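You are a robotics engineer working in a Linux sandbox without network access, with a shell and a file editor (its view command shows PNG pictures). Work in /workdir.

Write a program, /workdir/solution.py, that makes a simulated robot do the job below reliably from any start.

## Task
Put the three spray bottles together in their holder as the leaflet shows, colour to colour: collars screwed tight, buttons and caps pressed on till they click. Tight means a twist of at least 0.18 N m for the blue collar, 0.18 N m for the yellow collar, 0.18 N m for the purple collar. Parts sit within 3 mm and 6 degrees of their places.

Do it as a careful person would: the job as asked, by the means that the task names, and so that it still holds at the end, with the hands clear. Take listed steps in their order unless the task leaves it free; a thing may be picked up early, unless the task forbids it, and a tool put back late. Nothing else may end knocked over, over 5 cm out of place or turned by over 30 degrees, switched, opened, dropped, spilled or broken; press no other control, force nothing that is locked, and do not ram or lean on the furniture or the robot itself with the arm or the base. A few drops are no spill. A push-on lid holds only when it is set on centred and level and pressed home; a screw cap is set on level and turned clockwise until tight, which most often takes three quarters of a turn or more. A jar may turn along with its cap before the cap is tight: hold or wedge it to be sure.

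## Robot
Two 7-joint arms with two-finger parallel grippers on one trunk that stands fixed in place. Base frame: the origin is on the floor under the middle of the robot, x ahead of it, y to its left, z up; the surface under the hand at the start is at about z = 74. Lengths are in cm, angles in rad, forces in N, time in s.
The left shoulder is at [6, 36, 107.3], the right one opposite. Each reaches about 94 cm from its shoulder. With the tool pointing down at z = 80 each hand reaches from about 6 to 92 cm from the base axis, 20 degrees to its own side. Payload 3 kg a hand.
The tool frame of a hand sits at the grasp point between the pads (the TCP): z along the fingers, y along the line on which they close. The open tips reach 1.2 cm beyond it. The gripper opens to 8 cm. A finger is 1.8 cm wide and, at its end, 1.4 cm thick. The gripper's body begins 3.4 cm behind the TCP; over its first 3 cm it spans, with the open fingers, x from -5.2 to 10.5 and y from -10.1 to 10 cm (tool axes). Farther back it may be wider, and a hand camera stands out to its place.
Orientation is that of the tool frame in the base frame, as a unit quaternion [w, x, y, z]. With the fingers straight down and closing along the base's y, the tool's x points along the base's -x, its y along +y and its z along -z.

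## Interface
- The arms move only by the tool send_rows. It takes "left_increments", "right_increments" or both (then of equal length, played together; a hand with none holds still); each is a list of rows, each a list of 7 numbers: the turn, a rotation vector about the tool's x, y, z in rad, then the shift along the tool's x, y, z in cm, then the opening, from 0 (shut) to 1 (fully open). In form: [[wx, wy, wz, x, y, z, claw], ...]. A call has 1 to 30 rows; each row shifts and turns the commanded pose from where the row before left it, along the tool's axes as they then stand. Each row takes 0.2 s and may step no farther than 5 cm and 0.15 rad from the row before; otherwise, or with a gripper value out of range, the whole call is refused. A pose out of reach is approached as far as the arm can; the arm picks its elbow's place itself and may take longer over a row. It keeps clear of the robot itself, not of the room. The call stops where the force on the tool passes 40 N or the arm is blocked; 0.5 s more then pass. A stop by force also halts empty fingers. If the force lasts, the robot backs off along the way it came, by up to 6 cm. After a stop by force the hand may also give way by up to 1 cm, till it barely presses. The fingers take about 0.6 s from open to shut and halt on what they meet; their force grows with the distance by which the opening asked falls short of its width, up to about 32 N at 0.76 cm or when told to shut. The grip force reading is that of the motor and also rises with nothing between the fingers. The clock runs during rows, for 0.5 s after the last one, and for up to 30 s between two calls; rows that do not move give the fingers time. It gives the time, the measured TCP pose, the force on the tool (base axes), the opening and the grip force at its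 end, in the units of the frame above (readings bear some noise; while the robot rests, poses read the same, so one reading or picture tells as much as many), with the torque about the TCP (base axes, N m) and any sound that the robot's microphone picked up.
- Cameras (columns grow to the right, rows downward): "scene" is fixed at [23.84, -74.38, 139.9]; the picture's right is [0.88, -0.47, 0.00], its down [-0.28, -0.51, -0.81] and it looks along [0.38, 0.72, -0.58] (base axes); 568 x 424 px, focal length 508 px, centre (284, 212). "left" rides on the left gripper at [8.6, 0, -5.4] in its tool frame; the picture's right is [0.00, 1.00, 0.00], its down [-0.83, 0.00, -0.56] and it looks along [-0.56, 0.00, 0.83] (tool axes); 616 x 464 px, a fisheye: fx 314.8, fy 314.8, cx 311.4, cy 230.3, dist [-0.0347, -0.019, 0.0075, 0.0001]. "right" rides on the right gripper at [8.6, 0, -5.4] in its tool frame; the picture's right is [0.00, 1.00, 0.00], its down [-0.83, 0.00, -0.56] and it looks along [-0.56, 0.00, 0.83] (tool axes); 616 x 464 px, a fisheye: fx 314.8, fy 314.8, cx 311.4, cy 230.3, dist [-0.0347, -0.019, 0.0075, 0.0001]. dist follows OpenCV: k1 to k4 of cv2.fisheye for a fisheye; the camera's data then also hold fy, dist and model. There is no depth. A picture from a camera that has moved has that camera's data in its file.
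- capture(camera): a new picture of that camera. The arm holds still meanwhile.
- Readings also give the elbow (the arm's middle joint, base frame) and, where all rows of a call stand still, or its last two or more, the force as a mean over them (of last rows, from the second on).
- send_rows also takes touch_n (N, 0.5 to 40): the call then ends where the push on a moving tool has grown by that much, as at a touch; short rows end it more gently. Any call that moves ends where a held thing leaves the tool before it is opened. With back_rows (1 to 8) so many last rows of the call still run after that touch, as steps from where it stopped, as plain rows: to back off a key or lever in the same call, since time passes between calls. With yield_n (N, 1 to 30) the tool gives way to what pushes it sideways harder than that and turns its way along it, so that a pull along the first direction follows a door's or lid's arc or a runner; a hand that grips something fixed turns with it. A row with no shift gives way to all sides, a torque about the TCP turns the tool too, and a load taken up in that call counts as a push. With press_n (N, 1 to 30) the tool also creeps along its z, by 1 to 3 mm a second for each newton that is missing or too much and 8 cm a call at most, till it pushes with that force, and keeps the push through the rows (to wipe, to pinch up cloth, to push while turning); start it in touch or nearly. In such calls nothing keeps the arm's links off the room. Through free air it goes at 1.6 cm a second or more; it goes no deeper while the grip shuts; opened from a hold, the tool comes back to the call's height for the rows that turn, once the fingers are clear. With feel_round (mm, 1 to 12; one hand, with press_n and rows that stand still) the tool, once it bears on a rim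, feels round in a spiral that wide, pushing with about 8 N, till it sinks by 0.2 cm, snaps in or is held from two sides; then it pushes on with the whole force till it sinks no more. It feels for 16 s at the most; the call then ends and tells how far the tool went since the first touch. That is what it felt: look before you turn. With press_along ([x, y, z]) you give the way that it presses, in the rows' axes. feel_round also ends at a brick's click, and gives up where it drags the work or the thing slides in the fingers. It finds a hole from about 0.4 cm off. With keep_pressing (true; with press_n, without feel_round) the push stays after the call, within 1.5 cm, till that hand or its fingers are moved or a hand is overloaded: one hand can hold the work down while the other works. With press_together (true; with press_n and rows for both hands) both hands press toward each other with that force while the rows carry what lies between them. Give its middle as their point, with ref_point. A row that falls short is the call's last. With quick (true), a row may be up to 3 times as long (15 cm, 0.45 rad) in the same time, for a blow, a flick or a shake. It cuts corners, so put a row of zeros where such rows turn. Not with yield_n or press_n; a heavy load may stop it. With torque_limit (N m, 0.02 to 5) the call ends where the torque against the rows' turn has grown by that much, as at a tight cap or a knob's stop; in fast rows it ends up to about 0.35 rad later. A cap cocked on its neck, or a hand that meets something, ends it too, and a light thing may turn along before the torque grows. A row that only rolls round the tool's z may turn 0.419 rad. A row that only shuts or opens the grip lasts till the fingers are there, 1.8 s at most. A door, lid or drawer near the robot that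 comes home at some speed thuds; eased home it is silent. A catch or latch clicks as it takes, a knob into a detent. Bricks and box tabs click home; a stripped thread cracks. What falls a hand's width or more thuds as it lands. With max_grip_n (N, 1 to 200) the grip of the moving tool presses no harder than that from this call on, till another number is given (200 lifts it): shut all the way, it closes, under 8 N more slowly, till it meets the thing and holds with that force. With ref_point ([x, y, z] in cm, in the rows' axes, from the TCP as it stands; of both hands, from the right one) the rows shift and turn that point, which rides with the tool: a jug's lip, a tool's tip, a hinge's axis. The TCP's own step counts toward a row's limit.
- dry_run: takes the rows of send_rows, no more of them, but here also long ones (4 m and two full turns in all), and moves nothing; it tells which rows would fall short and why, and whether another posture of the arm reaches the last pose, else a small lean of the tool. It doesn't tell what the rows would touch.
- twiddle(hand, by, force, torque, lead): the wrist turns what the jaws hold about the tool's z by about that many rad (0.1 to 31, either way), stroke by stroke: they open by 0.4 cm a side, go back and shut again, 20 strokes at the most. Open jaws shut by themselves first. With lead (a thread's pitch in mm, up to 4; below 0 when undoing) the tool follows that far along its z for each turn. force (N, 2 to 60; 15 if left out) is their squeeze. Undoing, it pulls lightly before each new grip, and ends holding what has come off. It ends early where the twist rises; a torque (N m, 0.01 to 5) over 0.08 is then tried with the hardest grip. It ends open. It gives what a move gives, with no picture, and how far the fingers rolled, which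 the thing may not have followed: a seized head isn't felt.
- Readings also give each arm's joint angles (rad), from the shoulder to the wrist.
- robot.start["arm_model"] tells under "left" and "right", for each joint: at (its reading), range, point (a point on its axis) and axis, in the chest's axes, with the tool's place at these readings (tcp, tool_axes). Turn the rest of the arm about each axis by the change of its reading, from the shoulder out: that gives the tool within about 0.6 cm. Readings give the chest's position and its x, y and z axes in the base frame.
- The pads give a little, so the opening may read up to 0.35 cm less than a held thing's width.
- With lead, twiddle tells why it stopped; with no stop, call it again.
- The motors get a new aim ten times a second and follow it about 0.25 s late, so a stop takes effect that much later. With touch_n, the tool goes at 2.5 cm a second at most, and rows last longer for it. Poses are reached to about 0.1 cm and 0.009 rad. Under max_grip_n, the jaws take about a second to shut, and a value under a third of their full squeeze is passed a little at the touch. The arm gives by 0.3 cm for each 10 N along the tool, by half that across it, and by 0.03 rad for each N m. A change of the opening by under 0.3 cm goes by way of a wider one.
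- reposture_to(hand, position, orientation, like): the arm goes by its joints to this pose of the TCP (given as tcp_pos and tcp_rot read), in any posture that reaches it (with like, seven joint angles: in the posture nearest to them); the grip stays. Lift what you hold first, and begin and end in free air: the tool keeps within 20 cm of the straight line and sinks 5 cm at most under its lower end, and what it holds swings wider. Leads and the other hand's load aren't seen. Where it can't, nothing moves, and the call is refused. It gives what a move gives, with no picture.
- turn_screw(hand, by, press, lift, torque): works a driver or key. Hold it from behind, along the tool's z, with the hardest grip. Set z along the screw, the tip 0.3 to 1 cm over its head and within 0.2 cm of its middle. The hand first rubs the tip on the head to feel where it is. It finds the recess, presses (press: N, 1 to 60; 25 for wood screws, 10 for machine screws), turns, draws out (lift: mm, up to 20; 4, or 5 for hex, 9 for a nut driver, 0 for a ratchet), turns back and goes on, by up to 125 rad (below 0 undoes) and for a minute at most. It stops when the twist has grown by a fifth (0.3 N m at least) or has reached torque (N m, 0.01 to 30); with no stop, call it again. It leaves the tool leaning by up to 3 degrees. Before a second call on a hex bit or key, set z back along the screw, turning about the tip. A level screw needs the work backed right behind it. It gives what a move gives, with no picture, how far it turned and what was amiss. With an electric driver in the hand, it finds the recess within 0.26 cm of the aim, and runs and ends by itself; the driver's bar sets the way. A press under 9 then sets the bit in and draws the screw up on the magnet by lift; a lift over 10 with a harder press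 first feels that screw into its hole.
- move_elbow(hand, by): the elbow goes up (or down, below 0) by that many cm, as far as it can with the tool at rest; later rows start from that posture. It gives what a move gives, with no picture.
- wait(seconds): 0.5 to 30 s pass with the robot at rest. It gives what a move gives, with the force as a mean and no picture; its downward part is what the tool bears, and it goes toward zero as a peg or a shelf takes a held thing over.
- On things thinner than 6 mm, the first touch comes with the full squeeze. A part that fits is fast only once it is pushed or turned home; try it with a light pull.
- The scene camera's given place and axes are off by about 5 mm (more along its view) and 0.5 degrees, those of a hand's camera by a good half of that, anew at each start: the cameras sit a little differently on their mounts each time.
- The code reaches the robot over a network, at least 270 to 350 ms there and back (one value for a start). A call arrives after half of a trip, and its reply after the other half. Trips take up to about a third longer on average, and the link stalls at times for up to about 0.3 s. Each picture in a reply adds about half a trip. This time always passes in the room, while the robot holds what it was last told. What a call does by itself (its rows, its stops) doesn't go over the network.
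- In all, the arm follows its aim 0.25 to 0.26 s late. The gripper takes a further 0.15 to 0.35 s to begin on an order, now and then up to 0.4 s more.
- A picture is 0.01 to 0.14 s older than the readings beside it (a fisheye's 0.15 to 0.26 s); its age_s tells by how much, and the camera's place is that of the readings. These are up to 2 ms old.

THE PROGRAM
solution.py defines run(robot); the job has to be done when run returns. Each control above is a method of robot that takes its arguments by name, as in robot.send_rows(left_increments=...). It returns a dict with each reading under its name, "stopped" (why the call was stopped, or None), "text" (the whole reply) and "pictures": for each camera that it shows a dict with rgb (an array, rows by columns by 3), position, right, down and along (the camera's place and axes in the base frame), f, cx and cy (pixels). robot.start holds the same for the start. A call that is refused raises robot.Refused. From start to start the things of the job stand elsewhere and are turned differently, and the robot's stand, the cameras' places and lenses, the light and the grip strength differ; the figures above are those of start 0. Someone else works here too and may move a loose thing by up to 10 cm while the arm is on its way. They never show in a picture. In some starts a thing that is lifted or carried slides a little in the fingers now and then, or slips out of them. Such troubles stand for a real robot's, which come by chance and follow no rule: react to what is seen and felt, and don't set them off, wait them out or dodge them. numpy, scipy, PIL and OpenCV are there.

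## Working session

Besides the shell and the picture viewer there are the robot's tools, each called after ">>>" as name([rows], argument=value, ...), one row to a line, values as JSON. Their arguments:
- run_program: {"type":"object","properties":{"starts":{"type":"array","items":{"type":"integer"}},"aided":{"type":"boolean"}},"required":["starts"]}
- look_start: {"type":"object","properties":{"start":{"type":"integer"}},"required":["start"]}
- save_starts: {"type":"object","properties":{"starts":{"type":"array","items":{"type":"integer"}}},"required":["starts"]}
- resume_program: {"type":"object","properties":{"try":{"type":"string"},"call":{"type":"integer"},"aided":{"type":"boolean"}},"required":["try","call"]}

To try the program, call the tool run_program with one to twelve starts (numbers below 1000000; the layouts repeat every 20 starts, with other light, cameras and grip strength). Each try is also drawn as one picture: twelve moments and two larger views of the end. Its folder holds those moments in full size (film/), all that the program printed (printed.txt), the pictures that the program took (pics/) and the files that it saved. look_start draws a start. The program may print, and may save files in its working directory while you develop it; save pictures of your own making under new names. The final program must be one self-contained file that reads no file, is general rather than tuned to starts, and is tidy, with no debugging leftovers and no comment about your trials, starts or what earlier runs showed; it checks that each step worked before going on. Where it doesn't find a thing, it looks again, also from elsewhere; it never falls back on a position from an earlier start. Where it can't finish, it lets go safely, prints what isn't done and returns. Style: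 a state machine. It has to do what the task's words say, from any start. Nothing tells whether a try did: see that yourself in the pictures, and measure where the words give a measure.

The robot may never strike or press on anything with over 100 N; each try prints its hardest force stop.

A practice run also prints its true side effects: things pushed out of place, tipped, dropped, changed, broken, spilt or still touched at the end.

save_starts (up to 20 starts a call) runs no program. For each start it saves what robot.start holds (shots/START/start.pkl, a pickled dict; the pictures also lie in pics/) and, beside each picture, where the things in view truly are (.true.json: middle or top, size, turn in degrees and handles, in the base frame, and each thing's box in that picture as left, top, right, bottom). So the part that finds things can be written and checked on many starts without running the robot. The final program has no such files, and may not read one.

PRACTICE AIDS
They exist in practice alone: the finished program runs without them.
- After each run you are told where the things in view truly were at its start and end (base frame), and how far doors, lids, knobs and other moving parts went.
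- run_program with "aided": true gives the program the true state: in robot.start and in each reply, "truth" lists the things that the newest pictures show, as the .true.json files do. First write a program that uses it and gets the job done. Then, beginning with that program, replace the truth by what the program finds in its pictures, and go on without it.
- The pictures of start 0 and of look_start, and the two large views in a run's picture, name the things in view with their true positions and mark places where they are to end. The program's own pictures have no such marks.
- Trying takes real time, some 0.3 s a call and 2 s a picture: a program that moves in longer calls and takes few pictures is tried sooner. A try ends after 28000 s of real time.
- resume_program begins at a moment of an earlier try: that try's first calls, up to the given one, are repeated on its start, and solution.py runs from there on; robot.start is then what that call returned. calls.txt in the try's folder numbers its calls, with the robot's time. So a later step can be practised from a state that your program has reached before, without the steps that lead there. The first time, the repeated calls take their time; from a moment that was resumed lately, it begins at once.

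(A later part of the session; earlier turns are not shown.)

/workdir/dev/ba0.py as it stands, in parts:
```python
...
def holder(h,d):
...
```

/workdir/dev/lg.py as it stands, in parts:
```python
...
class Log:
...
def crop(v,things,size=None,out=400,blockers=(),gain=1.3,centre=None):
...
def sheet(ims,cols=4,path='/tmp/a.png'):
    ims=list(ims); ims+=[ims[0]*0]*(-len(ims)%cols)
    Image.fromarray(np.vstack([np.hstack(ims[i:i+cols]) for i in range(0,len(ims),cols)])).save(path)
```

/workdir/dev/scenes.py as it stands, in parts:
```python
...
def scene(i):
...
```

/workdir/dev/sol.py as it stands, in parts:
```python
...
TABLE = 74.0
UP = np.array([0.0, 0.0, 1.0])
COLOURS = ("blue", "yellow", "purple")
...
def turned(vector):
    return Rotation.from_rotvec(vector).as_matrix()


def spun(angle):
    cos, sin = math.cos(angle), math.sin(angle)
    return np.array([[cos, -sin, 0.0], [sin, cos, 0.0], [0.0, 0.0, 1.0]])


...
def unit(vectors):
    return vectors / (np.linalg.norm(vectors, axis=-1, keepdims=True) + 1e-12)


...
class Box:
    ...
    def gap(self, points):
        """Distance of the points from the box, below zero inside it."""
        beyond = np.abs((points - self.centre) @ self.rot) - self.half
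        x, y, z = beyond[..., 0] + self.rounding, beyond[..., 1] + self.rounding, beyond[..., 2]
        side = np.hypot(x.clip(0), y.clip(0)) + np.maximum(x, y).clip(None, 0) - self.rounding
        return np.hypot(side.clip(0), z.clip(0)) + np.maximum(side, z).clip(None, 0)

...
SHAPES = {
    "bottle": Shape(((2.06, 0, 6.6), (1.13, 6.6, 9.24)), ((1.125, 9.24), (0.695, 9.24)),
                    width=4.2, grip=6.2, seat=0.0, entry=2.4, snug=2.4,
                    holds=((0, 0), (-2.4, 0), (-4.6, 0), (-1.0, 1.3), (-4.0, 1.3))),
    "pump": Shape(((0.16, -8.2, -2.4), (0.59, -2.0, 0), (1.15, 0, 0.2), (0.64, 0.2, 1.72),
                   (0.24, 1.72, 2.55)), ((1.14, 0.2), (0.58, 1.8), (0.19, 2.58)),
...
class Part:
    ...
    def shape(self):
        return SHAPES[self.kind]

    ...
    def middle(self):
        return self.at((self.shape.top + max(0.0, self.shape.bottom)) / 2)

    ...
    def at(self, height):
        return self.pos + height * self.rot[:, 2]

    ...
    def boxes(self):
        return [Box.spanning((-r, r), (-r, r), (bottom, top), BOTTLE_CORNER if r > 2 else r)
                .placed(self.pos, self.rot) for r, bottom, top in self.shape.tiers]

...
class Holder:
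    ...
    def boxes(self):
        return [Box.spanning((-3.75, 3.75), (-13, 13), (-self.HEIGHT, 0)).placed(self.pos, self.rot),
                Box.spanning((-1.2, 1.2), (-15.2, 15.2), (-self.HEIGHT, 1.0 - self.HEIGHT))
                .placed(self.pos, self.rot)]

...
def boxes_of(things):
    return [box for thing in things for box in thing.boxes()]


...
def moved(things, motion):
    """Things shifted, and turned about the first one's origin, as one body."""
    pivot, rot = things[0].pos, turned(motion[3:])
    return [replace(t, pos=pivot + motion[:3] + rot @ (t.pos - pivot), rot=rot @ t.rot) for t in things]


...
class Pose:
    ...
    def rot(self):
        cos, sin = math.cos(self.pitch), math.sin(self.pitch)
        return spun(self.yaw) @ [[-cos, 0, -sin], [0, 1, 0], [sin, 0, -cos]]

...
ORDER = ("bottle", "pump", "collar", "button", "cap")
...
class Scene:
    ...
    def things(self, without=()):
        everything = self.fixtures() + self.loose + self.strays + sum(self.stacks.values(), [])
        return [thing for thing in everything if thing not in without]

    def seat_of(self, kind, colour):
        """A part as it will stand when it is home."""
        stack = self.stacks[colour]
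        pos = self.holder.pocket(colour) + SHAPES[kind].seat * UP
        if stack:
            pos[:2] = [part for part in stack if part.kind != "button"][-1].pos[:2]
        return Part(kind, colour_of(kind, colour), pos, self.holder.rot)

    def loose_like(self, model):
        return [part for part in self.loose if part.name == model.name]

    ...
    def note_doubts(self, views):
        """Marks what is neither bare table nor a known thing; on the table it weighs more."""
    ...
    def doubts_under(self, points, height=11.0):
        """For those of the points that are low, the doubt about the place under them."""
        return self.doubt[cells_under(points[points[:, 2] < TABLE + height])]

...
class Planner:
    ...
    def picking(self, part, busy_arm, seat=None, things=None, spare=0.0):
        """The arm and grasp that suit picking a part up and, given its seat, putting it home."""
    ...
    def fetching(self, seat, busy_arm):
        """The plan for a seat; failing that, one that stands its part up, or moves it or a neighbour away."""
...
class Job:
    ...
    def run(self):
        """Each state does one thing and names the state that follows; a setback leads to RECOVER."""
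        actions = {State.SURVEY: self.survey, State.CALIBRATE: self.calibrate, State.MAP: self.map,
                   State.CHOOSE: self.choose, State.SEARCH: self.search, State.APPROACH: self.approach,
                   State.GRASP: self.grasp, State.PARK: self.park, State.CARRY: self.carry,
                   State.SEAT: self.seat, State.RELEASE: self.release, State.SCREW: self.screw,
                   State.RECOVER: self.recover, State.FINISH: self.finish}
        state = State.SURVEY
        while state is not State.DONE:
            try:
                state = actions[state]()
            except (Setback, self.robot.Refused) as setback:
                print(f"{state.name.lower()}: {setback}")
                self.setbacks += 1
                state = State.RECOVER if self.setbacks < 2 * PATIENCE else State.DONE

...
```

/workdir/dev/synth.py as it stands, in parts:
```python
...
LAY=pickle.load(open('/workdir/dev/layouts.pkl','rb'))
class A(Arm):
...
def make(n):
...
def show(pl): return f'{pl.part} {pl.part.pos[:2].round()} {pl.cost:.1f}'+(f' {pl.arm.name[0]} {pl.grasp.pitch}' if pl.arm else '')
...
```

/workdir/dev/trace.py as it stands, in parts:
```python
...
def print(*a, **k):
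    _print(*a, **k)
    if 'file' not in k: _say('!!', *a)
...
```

View /workdir/runs/043_start319/film.png

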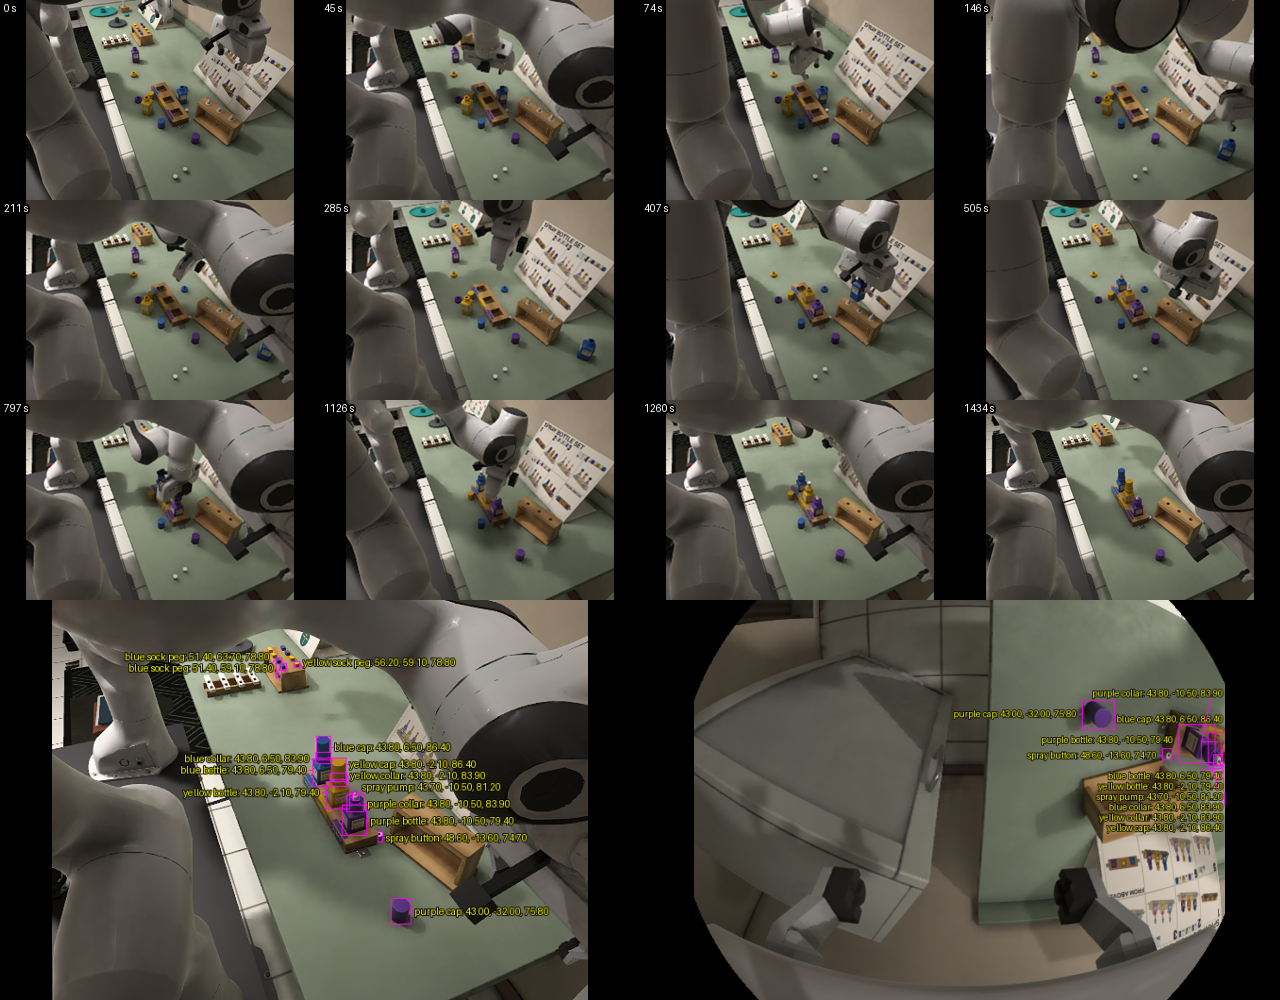

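```bash
cd /workdir; cat dev/t_lying.py; cat dev/t_askew.py; cat dev/src/a_geometry.py
```

```text
import sys; sys.path.insert(0,'/workdir/dev')
from synth import *
KIND=sys.argv[3] if len(sys.argv)>3 else 'pump'
def trial(n):
    rng=np.random.default_rng(n); sc,P=make(n%20); kind=KIND
    i=ORDER.index(kind); colour=COLOURS[n//20%3]
    for k,c in [(k,c) for k in ORDER for c in COLOURS][:3*i+COLOURS.index(colour)]:
        s=sc.seat_of(k,c); sc.stacks[c].append(s); sc.loose.remove(sc.loose_like(s)[0])
    seat=sc.seat_of(kind,colour); origin=sc.loose_like(seat)[0].pos; sc.loose=[p for p in sc.loose if p.name!=seat.name]
    while True:
        p=Part(*seat.name,np.zeros(3),spun(rng.uniform(-3.2,3.2))@turned([0,SHAPES[kind].lying_tilt if n%4 or kind in ORDER[:2] else math.pi,0]))
        c=origin+rng.uniform(0,1.1)*(seat.pos-origin)+np.r_[rng.normal(0,6,2),0]
        p.pos=c-p.at((p.shape.top+p.shape.bottom)/2); p.pos[2]+=TABLE-p.lowest
        skin=np.vstack([b.skin(.3) for b in p.boxes()])
        if min(b.gap(skin).min() for b in boxes_of(sc.things()))>0 and p.pos[0]<sc.leaflet.pos[0] and p.pos[0]>sc.front+2: break
    sc.loose.append(p); t=time.time(); out=[]; arm=None; p0=p
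    for k in range(7):
        pl=P.fetching(seat,arm)
        if not pl.arm: out.append('STUCK'); break
        if pl.homeward: out.append(f'home {pl.cost:.1f}'); break
        arm=pl.arm; arm.pose=pl.grasp; arm.rot=pl.grasp.rot; sc.loose.remove(pl.part)
        held=gripped(pl.shut_on or pl.part,arm); g=P.parking(arm,held,seat)
        out.append(('askew' if pl.shut_on else 'move' if pl.part.name==seat.name else 'other')+('' if g else '-NOPARK')+f' {pl.cost:.1f}'); g=g or pl.grasp
        q=carried(held,g.pos,g.rot)
        if q.tilt<0.4: q=replace(q,rot=spun(heading(q.rot)))
        elif q.tilt>2.7: q=q.posed(np.diag([1.,-1,-1]))
        else: q=q.posed(spun(math.atan2(q.rot[1,2],q.rot[0,2]))@turned([0,q.shape.lying_tilt,0]))
        q.pos[2]+=TABLE-q.lowest; sc.loose.append(q)
    else: out.append('LOOP')
    return ' '.join(o.split()[0] for o in out),f'{n} at {p0.middle[:2].round()} ax {p0.rot[:2,2].round(1)} H{sc.holder.boxes()[0].gap(p0.middle):.1f} S{sc.stand.boxes()[0].gap(p0.middle):.1f} {out} {time.time()-t:.0f}s',time.time()-t
if __name__=='__main__':
    from multiprocessing import Pool
    C=Counter(); T=[]
    with Pool(2) as p:
        for h,s,t in p.imap(trial,range(int(sys.argv[1]),int(sys.argv[2]))):
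            C[h]+=1; T.append(t)
            if not h.endswith('home') or 'NOPARK' in h or t>25: print(s,flush=True)
    print(C.most_common(),np.mean(T),np.max(T))
import sys; sys.path.insert(0,'/workdir/dev')
from synth import *
def trial(n):
    rng=np.random.default_rng(n); sc,P=make(n%20); kind=('button','collar','cap')[n//20%3]
    i=ORDER.index(kind)
    for k in ORDER[:i]:
        for c in COLOURS: sc.stacks[c].append(sc.seat_of(k,c))
    sc.loose=[p for p in sc.loose if ORDER.index(p.kind)>=i]
    seat=sc.seat_of(kind,'yellow'); sc.loose=[p for p in sc.loose if p.name!=seat.name]
    fx=(sc.holder,sc.stand,sc.leaflet)[rng.choice(3,p=[.45,.45,.1])]
    while True:
        p=Part(*seat.name,np.zeros(3),spun(rng.uniform(-3.2,3.2))@turned([0,math.pi/2,0]))
        p.pos=p.pos+np.r_[fx.pos[:2]+rng.uniform(-22,22,2),0]; p.pos[2]+=TABLE-p.lowest
        skin=np.vstack([b.skin(.3) for b in p.boxes()])
        g=min(b.gap(skin).min() for b in fx.boxes())
        if 0<g<rng.choice([.3,3]) and min(b.gap(skin).min() for b in boxes_of(sc.things()))>0 and p.pos[0]<sc.leaflet.pos[0]: break
    sc.loose.append(p); t=time.time()
    pl=P.fetching(seat,None)
    how='none' if not pl.arm else 'neighbour' if pl.part is not p else 'askew' if pl.spare else 'square'
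    loc=within(p,fx.pos,fx.rot)
    return kind,type(fx).__name__,how,f'{n} {kind} {type(fx).__name__} gap {g:.1f} loc {loc.middle[:2].round(1)} ax {loc.rot[:2,2].round(1)} {how} {pl.cost:.1f} {time.time()-t:.0f}s'
if __name__=='__main__':
    from multiprocessing import Pool
    C=Counter()
    with Pool(2) as p:
        for k,f,h,s in p.imap(trial,range(int(sys.argv[1]),int(sys.argv[2]))):
            C[k,h]+=1
            if h in('none','neighbour'): print(s,flush=True)
    print(sorted(C.items()))
"""Puts three spray bottles together in their holder, as the leaflet shows.

The hand cameras map the table and are calibrated on the holder. A state machine (class Job)
then takes the parts in the leaflet's order: bottles, pumps, collars, buttons, caps.
Lengths are in cm, angles in rad, forces in N, torques in N m.
"""
import itertools
import math
from collections import Counter
from dataclasses import dataclass, field, replace
from enum import Enum, auto
from functools import cached_property

import cv2
import numpy as np
from scipy import ndimage, optimize
from scipy.spatial.transform import Rotation

TABLE = 74.0
UP = np.array([0.0, 0.0, 1.0])
COLOURS = ("blue", "yellow", "purple")


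# ---------------------------------------------------------------- geometry

def turned(vector):
    return Rotation.from_rotvec(vector).as_matrix()


def spun(angle):
    cos, sin = math.cos(angle), math.sin(angle)
    return np.array([[cos, -sin, 0.0], [sin, cos, 0.0], [0.0, 0.0, 1.0]])


def heading(rot):
    return math.atan2(rot[1, 0], rot[0, 0])


def wrapped(angle, period=2 * math.pi):
    return (angle + period / 2) % period - period / 2


def unit(vectors):
    return vectors / (np.linalg.norm(vectors, axis=-1, keepdims=True) + 1e-12)


def lattice(*axes):
    return np.stack(np.meshgrid(*axes, indexing="ij"), axis=-1)


def spread(reach, step):
    count = int(round(reach / step))
    return step * np.arange(-count, count + 1)


def line(start, end, count):
    """Points along a straight edge, each followed by the edge's direction."""
    start, end = np.array(start, float), np.array(end, float)
    points = start + np.linspace(0.1, 0.9, count)[:, None] * (end - start)
    return np.hstack([points, np.tile(unit(end - start), (count, 1))])


def circle(radius, height):
    """Points along a level circle, each followed by the circle's direction."""
    angles = np.linspace(0, 2 * math.pi, max(12, int(24 * radius)), endpoint=False)
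    cos, sin, one = np.cos(angles), np.sin(angles), np.ones_like(angles)
    return np.column_stack([radius * cos, radius * sin, height * one, -sin, cos, 0 * one])


def grazing(eye, radius):
    """The two bearings at which an upright cylinder is grazed by the sight from eye."""
    half = math.acos(min(1.0, radius / max(math.hypot(eye[0], eye[1]), 1e-6)))
    return [math.atan2(eye[1], eye[0]) + sign * half for sign in (-1, 1)]


def placed(edges, pos, rot):
    return np.hstack([edges[:, :3] @ rot.T + pos, edges[:, 3:] @ rot.T])


@dataclass(eq=False)
class Box:
    """A box whose edges along its own z may be rounded."""
    centre: np.ndarray
    rot: np.ndarray
    half: np.ndarray
    rounding: float = 0.0

    @staticmethod
    def spanning(x, y, z, rounding=0.0):
        limits = np.array([x, y, z], float)
        return Box(limits.mean(1), np.eye(3), np.ptp(limits, axis=1) / 2, rounding)

    @cached_property
    def extent(self):
        return np.abs(self.rot) @ self.half

    def placed(self, pos, rot):
        return Box(pos + rot @ self.centre, rot @ self.rot, self.half, self.rounding)

    def gap(self, points):
        """Distance of the points from the box, below zero inside it."""
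        beyond = np.abs((points - self.centre) @ self.rot) - self.half
        x, y, z = beyond[..., 0] + self.rounding, beyond[..., 1] + self.rounding, beyond[..., 2]
        side = np.hypot(x.clip(0), y.clip(0)) + np.maximum(x, y).clip(None, 0) - self.rounding
        return np.hypot(side.clip(0), z.clip(0)) + np.maximum(side, z).clip(None, 0)

    def covers(self, eye, points):
        origin = (eye - self.centre) @ self.rot
        rays = (points - eye) @ self.rot + 1e-9
        one, other = (-self.half - origin) / rays, (self.half - origin) / rays
        enter, leave = np.minimum(one, other).max(-1), np.maximum(one, other).min(-1)
        return (enter < leave) & (enter < 0.995) & (leave > 0)

    def skin(self, step):
        """Points all over the surface."""
        grid = lattice(*[np.linspace(-h, h, int(2 * h / step) + 2) for h in self.half])
        points = grid[(np.abs(grid) > self.half - 1e-6).any(-1)]
        core = np.clip(points[:, :2], self.rounding - self.half[:2], self.half[:2] - self.rounding)
        corner = points[:, :2] - core
        length = np.linalg.norm(corner, axis=1, keepdims=True) + 1e-9
        points[:, :2] = core + corner * np.minimum(1, self.rounding / length)
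        return points @ self.rot.T + self.centre


# ---------------------------------------------------------------- the things of the job

@dataclass(frozen=True)
class Shape:
    """A part standing upright; heights count from the face that it rests on."""
    tiers: tuple        # stacked cylinders: radius, bottom, top
    rims: tuple         # circles that show as edges: radius, height
    width: float        # between the fingers
    grip: float         # height of the grasp point
    seat: float         # height above the pocket's floor when it is home
    entry: float        # how much higher it is when it first reaches round or into what takes it
    snug: float         # how much higher it is when the fit gets close
    thread: float = 0.0  # how much higher it rests before it is screwed down
    lying_tilt: float = math.pi / 2
    holds: tuple = ()   # where a long part can be taken when it lies: along it, and up, from the grasp point

    @property
    def bottom(self):
        return min(tier[1] for tier in self.tiers)

    @property
    def top(self):
        return max(tier[2] for tier in self.tiers)

    @property
    def radius(self):
        return max(tier[0] for tier in self.tiers)


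SHAPES = {
    "bottle": Shape(((2.06, 0, 6.6), (1.13, 6.6, 9.24)), ((1.125, 9.24), (0.695, 9.24)),
                    width=4.2, grip=6.2, seat=0.0, entry=2.4, snug=2.4,
                    holds=((0, 0), (-2.4, 0), (-4.6, 0), (-1.0, 1.3), (-4.0, 1.3))),
    "pump": Shape(((0.16, -8.2, -2.4), (0.59, -2.0, 0), (1.15, 0, 0.2), (0.64, 0.2, 1.72),
                   (0.24, 1.72, 2.55)), ((1.14, 0.2), (0.58, 1.8), (0.19, 2.58)),
                  width=1.26, grip=1.6, seat=9.2, entry=8.2, snug=2.4, lying_tilt=1.455,
                  holds=((0, 0), (-2.5, 0), (-5.0, 0), (-7.0, 0), (-8.6, 0))),
    "collar": Shape(((1.76, 0, 1.6), (1.11, 1.6, 2.27)),
                    ((1.75, 0.06), (1.25, 0), (1.715, 1.68), (1.12, 2.27), (0.7, 2.27)),
                    width=3.45, grip=1.5, seat=8.0, entry=3.75, snug=1.7, thread=0.6),
    "button": Shape(((0.75, 0, 1.45),), ((0.755, 0), (0.735, 1.455)),
                    width=1.47, grip=1.4, seat=11.03, entry=0.8, snug=0.8),
    "cap": Shape(((1.54, 0, 3.6),), ((1.55, 0), (1.46, 3.67)),
                 width=3.1, grip=2.6, seat=9.7, entry=2.8, snug=0.7),
}
BOTTLE_CORNER, BOTTLE_HEEL = 0.58, 0.28
LABEL_FACE, LABEL_HALF, LABEL_BOTTOM, LABEL_TOP = 2.11, 1.41, 3.53, 6.17


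@dataclass(eq=False)
class Part:
    kind: str
    colour: str
    pos: np.ndarray
    rot: np.ndarray = field(default_factory=lambda: np.eye(3))

    def __str__(self):
        return self.kind if self.colour == "white" else f"{self.colour} {self.kind}"

    @property
    def name(self):
        return self.kind, self.colour

    @property
    def shape(self):
        return SHAPES[self.kind]

    @property
    def tilt(self):
        return math.acos(min(1.0, max(-1.0, self.rot[2, 2])))

    @property
    def lying(self):
        return abs(self.rot[2, 2]) < 0.985

    @property
    def middle(self):
        return self.at((self.shape.top + max(0.0, self.shape.bottom)) / 2)

    @property
    def lowest(self):
        return min(self.at(height)[2] - radius * math.sin(self.tilt)
                   for radius, *ends in self.shape.tiers for height in ends)

    def at(self, height):
        return self.pos + height * self.rot[:, 2]

    def is_at(self, other):
        return np.linalg.norm(self.middle - other.middle) < 1.3

    def posed(self, rot):
        """The part in another orientation, with its middle where it is."""
        turned_part = replace(self, rot=rot)
        return replace(turned_part, pos=self.pos + self.middle - turned_part.middle)

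    def boxes(self):
        return [Box.spanning((-r, r), (-r, r), (bottom, top), BOTTLE_CORNER if r > 2 else r)
                .placed(self.pos, self.rot) for r, bottom, top in self.shape.tiers]

    def skin(self):
        return np.vstack([box.skin(0.4) for box in self.boxes()])

    def covers(self, eye, points, margin=0.06):
        start, ray = (points - self.pos) @ self.rot, (eye - points) @ self.rot + 1e-9
        nearest = -(start * ray)[..., :2].sum(-1) / (ray * ray)[..., :2].sum(-1)
        hidden = np.zeros(points.shape[:-1], bool)
        for radius, bottom, top in self.shape.tiers:
            one = (bottom - margin - start[..., 2]) / ray[..., 2]
            other = (top + margin - start[..., 2]) / ray[..., 2]
            enter, leave = np.minimum(one, other).clip(0), np.maximum(one, other).clip(None, 1)
            closest = start + np.clip(nearest, enter, leave)[..., None] * ray
            inside = np.hypot(closest[..., 0], closest[..., 1]) < radius + margin
            hidden |= (enter < leave) & inside
        if self.kind == "bottle" and margin > 0:
            hidden |= self.boxes()[0].covers(eye, points)
        return hidden

    def outline(self, eye):
        """The edges that the part shows to an eye."""
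        local = (eye - self.pos) @ self.rot
        edges = [circle(*rim) for rim in self.shape.rims]
        if self.kind == "bottle":
            edges += self._flat_sides(local)
        else:
            for radius, bottom, top in self.shape.tiers:
                for bearing in grazing(local, radius) if top - bottom > 0.5 else ():
                    x, y = radius * math.cos(bearing), radius * math.sin(bearing)
                    edges.append(line((x, y, bottom), (x, y, top), 3 + int(2 * (top - bottom))))
        edges = placed(np.vstack(edges), self.pos, self.rot)
        return edges[~self.covers(eye, edges[:, :3], -0.03)]

    def _flat_sides(self, eye):
        face = self.shape.radius
        core = face - BOTTLE_CORNER
        label = [(LABEL_FACE, y * LABEL_HALF, z)
                 for y, z in ((-1, LABEL_BOTTOM), (1, LABEL_BOTTOM), (1, LABEL_TOP), (-1, LABEL_TOP))]
        edges = []
        for quarter in range(4):
            rot = spun(quarter * math.pi / 2)
            local, side = eye @ rot, []
            if local[0] - face > 0.2 * np.linalg.norm(local):
                side += [line(label[i - 1], label[i], 6) for i in range(4)]
                side.append(line((face, -core, BOTTLE_HEEL), (face, core, BOTTLE_HEEL), 6))
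            for bearing in grazing(local - core, BOTTLE_CORNER):
                if bearing % (2 * math.pi) < math.pi / 2:
                    x, y = core + BOTTLE_CORNER * np.array([math.cos(bearing), math.sin(bearing)])
                    side.append(line((x, y, 0), (x, y, LABEL_BOTTOM), 8))
            edges += [placed(edge, 0.0, rot) for edge in side]
        return edges


@dataclass(eq=False)
class Holder:
    """Its origin is the middle of its top; x points away from the coloured strips."""
    pos: np.ndarray
    rot: np.ndarray
    HEIGHT, FLOOR, POCKET, STRIP = 3.19, 0.8, 2.17, (-3.6, -2.5, 3.0)
    SPACING = {"blue": 8.5, "yellow": 0.0, "purple": -8.5}

    def pocket(self, colour):
        return self.pos + self.rot @ [0, self.SPACING[colour], self.FLOOR - self.HEIGHT]

    def boxes(self):
        return [Box.spanning((-3.75, 3.75), (-13, 13), (-self.HEIGHT, 0)).placed(self.pos, self.rot),
                Box.spanning((-1.2, 1.2), (-15.2, 15.2), (-self.HEIGHT, 1.0 - self.HEIGHT))
                .placed(self.pos, self.rot)]

    def covers(self, eye, points):
        return self.boxes()[0].covers(eye, points)

    def outline(self, eye):
        half, (front, back, end), edges = self.POCKET, self.STRIP, []
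        for y in self.SPACING.values():
            rim = [(-half, y - half, 0), (half, y - half, 0), (half, y + half, 0), (-half, y + half, 0)]
            edges += [line(rim[i - 1], rim[i], 8) for i in range(4)]
            edges.append(line((back, y - end, 0), (back, y + end, 0), 10))
            edges += [line((front, y + s * end, 0), (back, y + s * end, 0), 3) for s in (-1, 1)]
        return placed(np.vstack(edges), self.pos, self.rot)


@dataclass(eq=False)
class Stand:
    """The pumps' stand; its origin is the middle of its top, its slots lie along y."""
    pos: np.ndarray
    rot: np.ndarray
    HEIGHT, SLOTS = 9.7, (-5.5, 0.0, 5.5)

    def boxes(self):
        return [Box.spanning((-w, w), (-9.1, 9.1), (-self.HEIGHT, top)).placed(self.pos, self.rot)
                for w, top in ((2.85, 0), (4.1, 1.2 - self.HEIGHT))]

    def covers(self, eye, points):
        return self.boxes()[0].covers(eye, points)


@dataclass(eq=False)
class Leaflet:
    """Its origin is the middle of the edge that it stands on; it leans back along x."""
    pos: np.ndarray
    rot: np.ndarray
    HALF, LENGTH, LEAN = 21.0, 30.5, 0.5

    def boxes(self):
        sheet = Box.spanning((0, 14), (-self.HALF - 0.5, self.HALF + 0.5), (0, self.LENGTH))
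        foot = Box.spanning((0, 18), (-self.HALF - 0.5, self.HALF + 0.5), (0, 0.5))
        return [sheet.placed(self.pos, self.rot @ turned([0, self.LEAN, 0])), foot.placed(self.pos, self.rot)]

    def covers(self, eye, points):
        return self.boxes()[0].covers(eye, points)


def carried(part, pos, rot):
    """A part given in a frame, seen from outside that frame."""
    return replace(part, pos=pos + rot @ part.pos, rot=rot @ part.rot)


def within(part, pos, rot):
    """A part as seen from a frame."""
    return replace(part, pos=rot.T @ (part.pos - pos), rot=rot.T @ part.rot)


def boxes_of(things):
    return [box for thing in things for box in thing.boxes()]


def finger_boxes(opening):
    """The fingers in the tool frame."""
    half = opening / 2
    return [Box.spanning((-x, x), (sign * half, sign * (half + thick)), z) for sign in (-1, 1)
            for x, thick, z in ((0.9, 1.4, (-0.6, 1.2)), (1.1, 2.6, (-3.4, -0.6)))]


TABLE_TOP = Box.spanning((0, 150), (-150, 150), (TABLE - 20, TABLE))
PALM = [Box.spanning((-2.2, 2.2), (-10.2, 10.2), (-10.5, -3.4), 1.2),
        Box.spanning((-3.2, 3.2), (-5.0, 5.0), (-10.5, -4.0), 1.5)]
MOUNTS = [Box.spanning((-5.2, 0.0), (-2.0, 2.0), (-8.5, -4.3)),
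          Box(np.array([8.75, 0.0, -5.6]), turned([0, -0.594, 0]), np.array([1.3, 1.5, 1.25])),
          Box.spanning((2.5, 8.0), (-0.8, 0.8), (-10.0, -5.5)),
          Box.spanning((-4.6, 4.6), (-4.6, 4.6), (-25.0, -10.0), 4.6),
          Box.spanning((-4.2, 4.2), (-9.2, 9.2), (-15.5, -10.5), 1.0)]
```

```bash
cd /workdir; export OMP_NUM_THREADS=1 OPENBLAS_NUM_THREADS=1; cp dev/sol.py /tmp/sol_v9.py; cat > dev/t_stuck.py <<'E'
import sys; sys.path.insert(0,'/workdir/dev')
from synth import *
def setup(n):
    rng=np.random.default_rng(n); sc,P=make(n%20); kind=ORDER[n//20%5]
    i=ORDER.index(kind); colour=COLOURS[rng.integers(3)]
    for k,c in [(k,c) for k in ORDER for c in COLOURS][:3*i+COLOURS.index(colour)]:
        s=sc.seat_of(k,c); sc.stacks[c].append(s); sc.loose.remove(sc.loose_like(s)[0])
    seat=sc.seat_of(kind,colour); origin=sc.loose_like(seat)[0].pos; sc.loose=[p for p in sc.loose if p.name!=seat.name]
    while True:
        tilt=SHAPES[kind].lying_tilt if kind=='pump' or rng.random()<.55 else 0 if kind=='bottle' or rng.random()<.6 else math.pi
        p=Part(*seat.name,np.zeros(3),spun(rng.uniform(-3.2,3.2))@turned([0,tilt,0]))
        c=origin+rng.uniform(0,1.0)*(seat.pos-origin)+np.r_[rng.normal(0,6,2),0]
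        p.pos=c-p.at((p.shape.top+p.shape.bottom)/2); p.pos[2]+=TABLE-p.lowest
        skin=np.vstack([b.skin(.3) for b in p.boxes()])
        if min(b.gap(skin).min() for b in boxes_of(sc.things()))>0 and p.pos[0]<sc.leaflet.pos[0] and p.pos[0]>sc.front+2: break
    sc.loose.append(p); return sc,P,seat,p
def trial(n):
    sc,P,seat,p=setup(n); t=time.time()
    pl=P.fetching(seat,None)
    if pl.arm and pl.part is p: return p.kind,'ok',''
    sc.loose=[q for q in sc.loose if q.kind=='pump' or q is p]
    if P.fetching(seat,None).arm: return p.kind,'neighbour',''
    info=f'{n} {p.kind} tilt {p.tilt:.1f} at {p.middle[:2].round()} ax {p.rot[:2,2].round(1)} H{sc.holder.boxes()[0].gap(p.middle):.1f} S{sc.stand.boxes()[0].gap(p.middle):.1f} L{sc.leaflet.boxes()[0].gap(p.middle):.1f}'
    stand=sc.stand; sc.stand=None; sc.loose=[p]
    if not P.fetching(seat,None).arm: return p.kind,'stuck',info
    away=unit((stand.pos-p.middle)*[1,1,0]); old=stand.pos.copy(); sc.stand=stand
    for a in (0,.6,-.6,1.2,-1.2):
        stand.pos=old+4*spun(a)@away
        if P.fetching(seat,None).arm: return p.kind,'stand4',info+f' a {a}'
    return p.kind,'standfar',info
if __name__=='__main__':
    from multiprocessing import Pool
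    C=Counter()
    with Pool(2) as p:
        for k,h,s in p.imap(trial,range(int(sys.argv[1]),int(sys.argv[2]))):
            C[k,h]+=1
            if s: print(h,s,flush=True)
    print(sorted(C.items()))
E
timeout 570 python dev/t_stuck.py 0 600
```

```text
stuck 15 bottle tilt 1.6 at [66. -4.] ax [-0.1 -1. ] H3.7 S32.5 L19.8
stuck 28 pump tilt 1.5 at [44. -7.] ax [ 0.5 -0.9] H1.2 S15.3 L28.6
stand4 30 pump tilt 1.5 at [ 60. -20.] ax [-0.7  0.7] H9.4 S3.5 L4.6 a 0
stand4 39 pump tilt 1.5 at [ 63. -15.] ax [-0.3  1. ] H15.8 S5.7 L4.9 a -0.6
stand4 66 button tilt 0.0 at [ 49. -35.] ax [0. 0.] H10.2 S2.2 L27.2 a 0
stand4 122 pump tilt 1.5 at [ 48. -23.] ax [1. 0.] H2.8 S4.5 L16.5 a -1.2
stuck 124 pump tilt 1.5 at [ 46. -12.] ax [-0.3  1. ] H3.9 S29.9 L33.2
stuck 223 pump tilt 1.5 at [ 48. -24.] ax [-0.3 -0.9] H0.9 S3.6 L20.9
standfar 263 button tilt 3.1 at [ 46. -27.] ax [-0. -0.] H2.1 S1.2 L23.1
stuck 278 button tilt 3.1 at [ 56. -11.] ax [0. 0.] H1.1 S3.2 L21.9
stand4 363 button tilt 1.6 at [ 44. -38.] ax [-1.   0.1] H13.1 S3.6 L25.7 a 0
stand4 377 button tilt 3.1 at [ 70. -21.] ax [-0. -0.] H9.3 S1.0 L14.5 a 0
stand4 436 pump tilt 1.5 at [ 41. -13.] ax [-0.7  0.7] H3.2 S3.6 L17.1 a 0
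stuck 443 collar tilt 1.6 at [47.  2.] ax [0.4 0.9] H1.5 S29.8 L20.6
stuck 529 pump tilt 1.5 at [ 50. -10.] ax [ 0.1 -1. ] H2.3 S9.8 L19.1
stand4 531 pump tilt 1.5 at [ 47. -22.] ax [-0.9  0.4] H7.0 S3.6 L27.4 a 0
stand4 534 pump tilt 1.5 at [ 61. -12.] ax [-0.9  0.5] H13.2 S3.0 L10.2 a 0
stand4 535 pump tilt 1.5 at [ 59. -51.] ax [-0.1 -1. ] H25.9 S4.1 L29.9 a 0
[(('bottle', 'ok'), 119), (('bottle', 'stuck'), 1), (('button', 'neighbour'), 1), (('button', 'ok'), 114), (('button', 'stand4'), 3), (('button', 'standfar'), 1), (('button', 'stuck'), 1), (('cap', 'ok'), 120), (('collar', 'neighbour'), 3), (('collar', 'ok'), 116), (('collar', 'stuck'), 1), (('pump', 'neighbour'), 2), (('pump', 'ok'), 107), (('pump', 'stand4'), 7), (('pump', 'stuck'), 4)]
```

```bash
cd /workdir; export OMP_NUM_THREADS=1 OPENBLAS_NUM_THREADS=1; cat > /tmp/t5.py <<'E'
import sys; sys.path.insert(0,'/workdir/dev')
from synth import *
L=Log('043_start319')
_,_,bare,cams=LAY[19]
def setup(i):
    v=L[i]; sc=v.scene
    sol.bare_table=lambda views: bare; sc.note_doubts([])
    return sc,Planner(sc,[A(k,cams[k]) for k in('right','left')])
ap=[i for i,l in enumerate(L.L) if l['tag']=='approach']
print(ap)
for i in (ap[2],ap[-3]):
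    sc,P=setup(i)
    part=[p for p in sc.loose+sc.strays if p.kind=='button' and abs(p.pos[0]-48.5)<1][0]
    print(i,{c:[p.kind for p in s] for c,s in sc.stacks.items()},part.pos,part.tilt)
    stand=sc.stand; riders=[p for p in sc.loose if p.kind=='pump']
    print('no stand',show(P.picking(part,None,things=sc.things(without=[stand]+riders))))
    away=unit((stand.pos-part.middle)*[1,1,0])
    for a in (0,.6,-.6,1.2,-1.2):
        s=4*spun(a)@away; moved=[replace(t,pos=t.pos+s) for t in [stand]+riders]; others=sc.things(without=[stand]+riders)
        skin=np.vstack([b.skin(1.0) for b in moved[0].boxes()])
        print(a,s,'gap',min(b.gap(skin).min() for b in boxes_of(others)).round(1),'doubt',sc.doubts_under(skin).sum(),show(P.picking(part,None,things=others+moved)))
v=L[ap[5]]
ims=[]
for i in ap[5:9]:
    v=L[i]; ims.append(crop(v,[],150,500,centre=v.scene.stand.pos-3*UP))
sheet(ims,2)
E
python /tmp/t5.py
```

```text
[16, 24, 36, 40, 44, 48, 52, 56, 60, 67, 74, 80, 85, 93, 142, 147]
36 {'blue': [], 'yellow': [], 'purple': []} [ 48.54 -13.56  75.45] 3.141592638688632
no stand button [ 49. -14.] 21.5 r -0.5
0 [ 2.76 -2.89  0.  ] gap 4.2 doubt 0.0 button [ 49. -14.] 25.8 r 0.0
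0.6 [ 3.91 -0.83  0.  ] gap 2.5 doubt 0.0 button [ 49. -14.] 25.8 r 0.0
-0.6 [ 0.65 -3.95  0.  ] gap 4.2 doubt 0.0 button [ 49. -14.] 30.2 l 0.2
1.2 [3.7  1.53 0.  ] gap 2.0 doubt 0.0 button [ 49. -14.] 28.0 r -0.1
-1.2 [-1.69 -3.62  0.  ] gap 2.8 doubt 0.0 button [ 49. -14.] inf
93 {'blue': ['bottle', 'pump', 'collar', 'button'], 'yellow': ['bottle', 'pump', 'collar', 'button'], 'purple': ['bottle', 'pump', 'collar']} [ 48.54 -13.56  75.45] 3.141592638688632
no stand button [ 49. -14.] 21.5 r -0.5
0 [ 2.76 -2.89  0.  ] gap 4.2 doubt 0.0 button [ 49. -14.] inf
0.6 [ 3.91 -0.83  0.  ] gap 2.5 doubt 0.0 button [ 49. -14.] inf
-0.6 [ 0.65 -3.95  0.  ] gap 4.2 doubt 0.0 button [ 49. -14.] inf
1.2 [3.7  1.53 0.  ] gap 2.0 doubt 0.0 button [ 49. -14.] inf
-1.2 [-1.69 -3.62  0.  ] gap 2.8 doubt 0.0 button [ 49. -14.] inf
```

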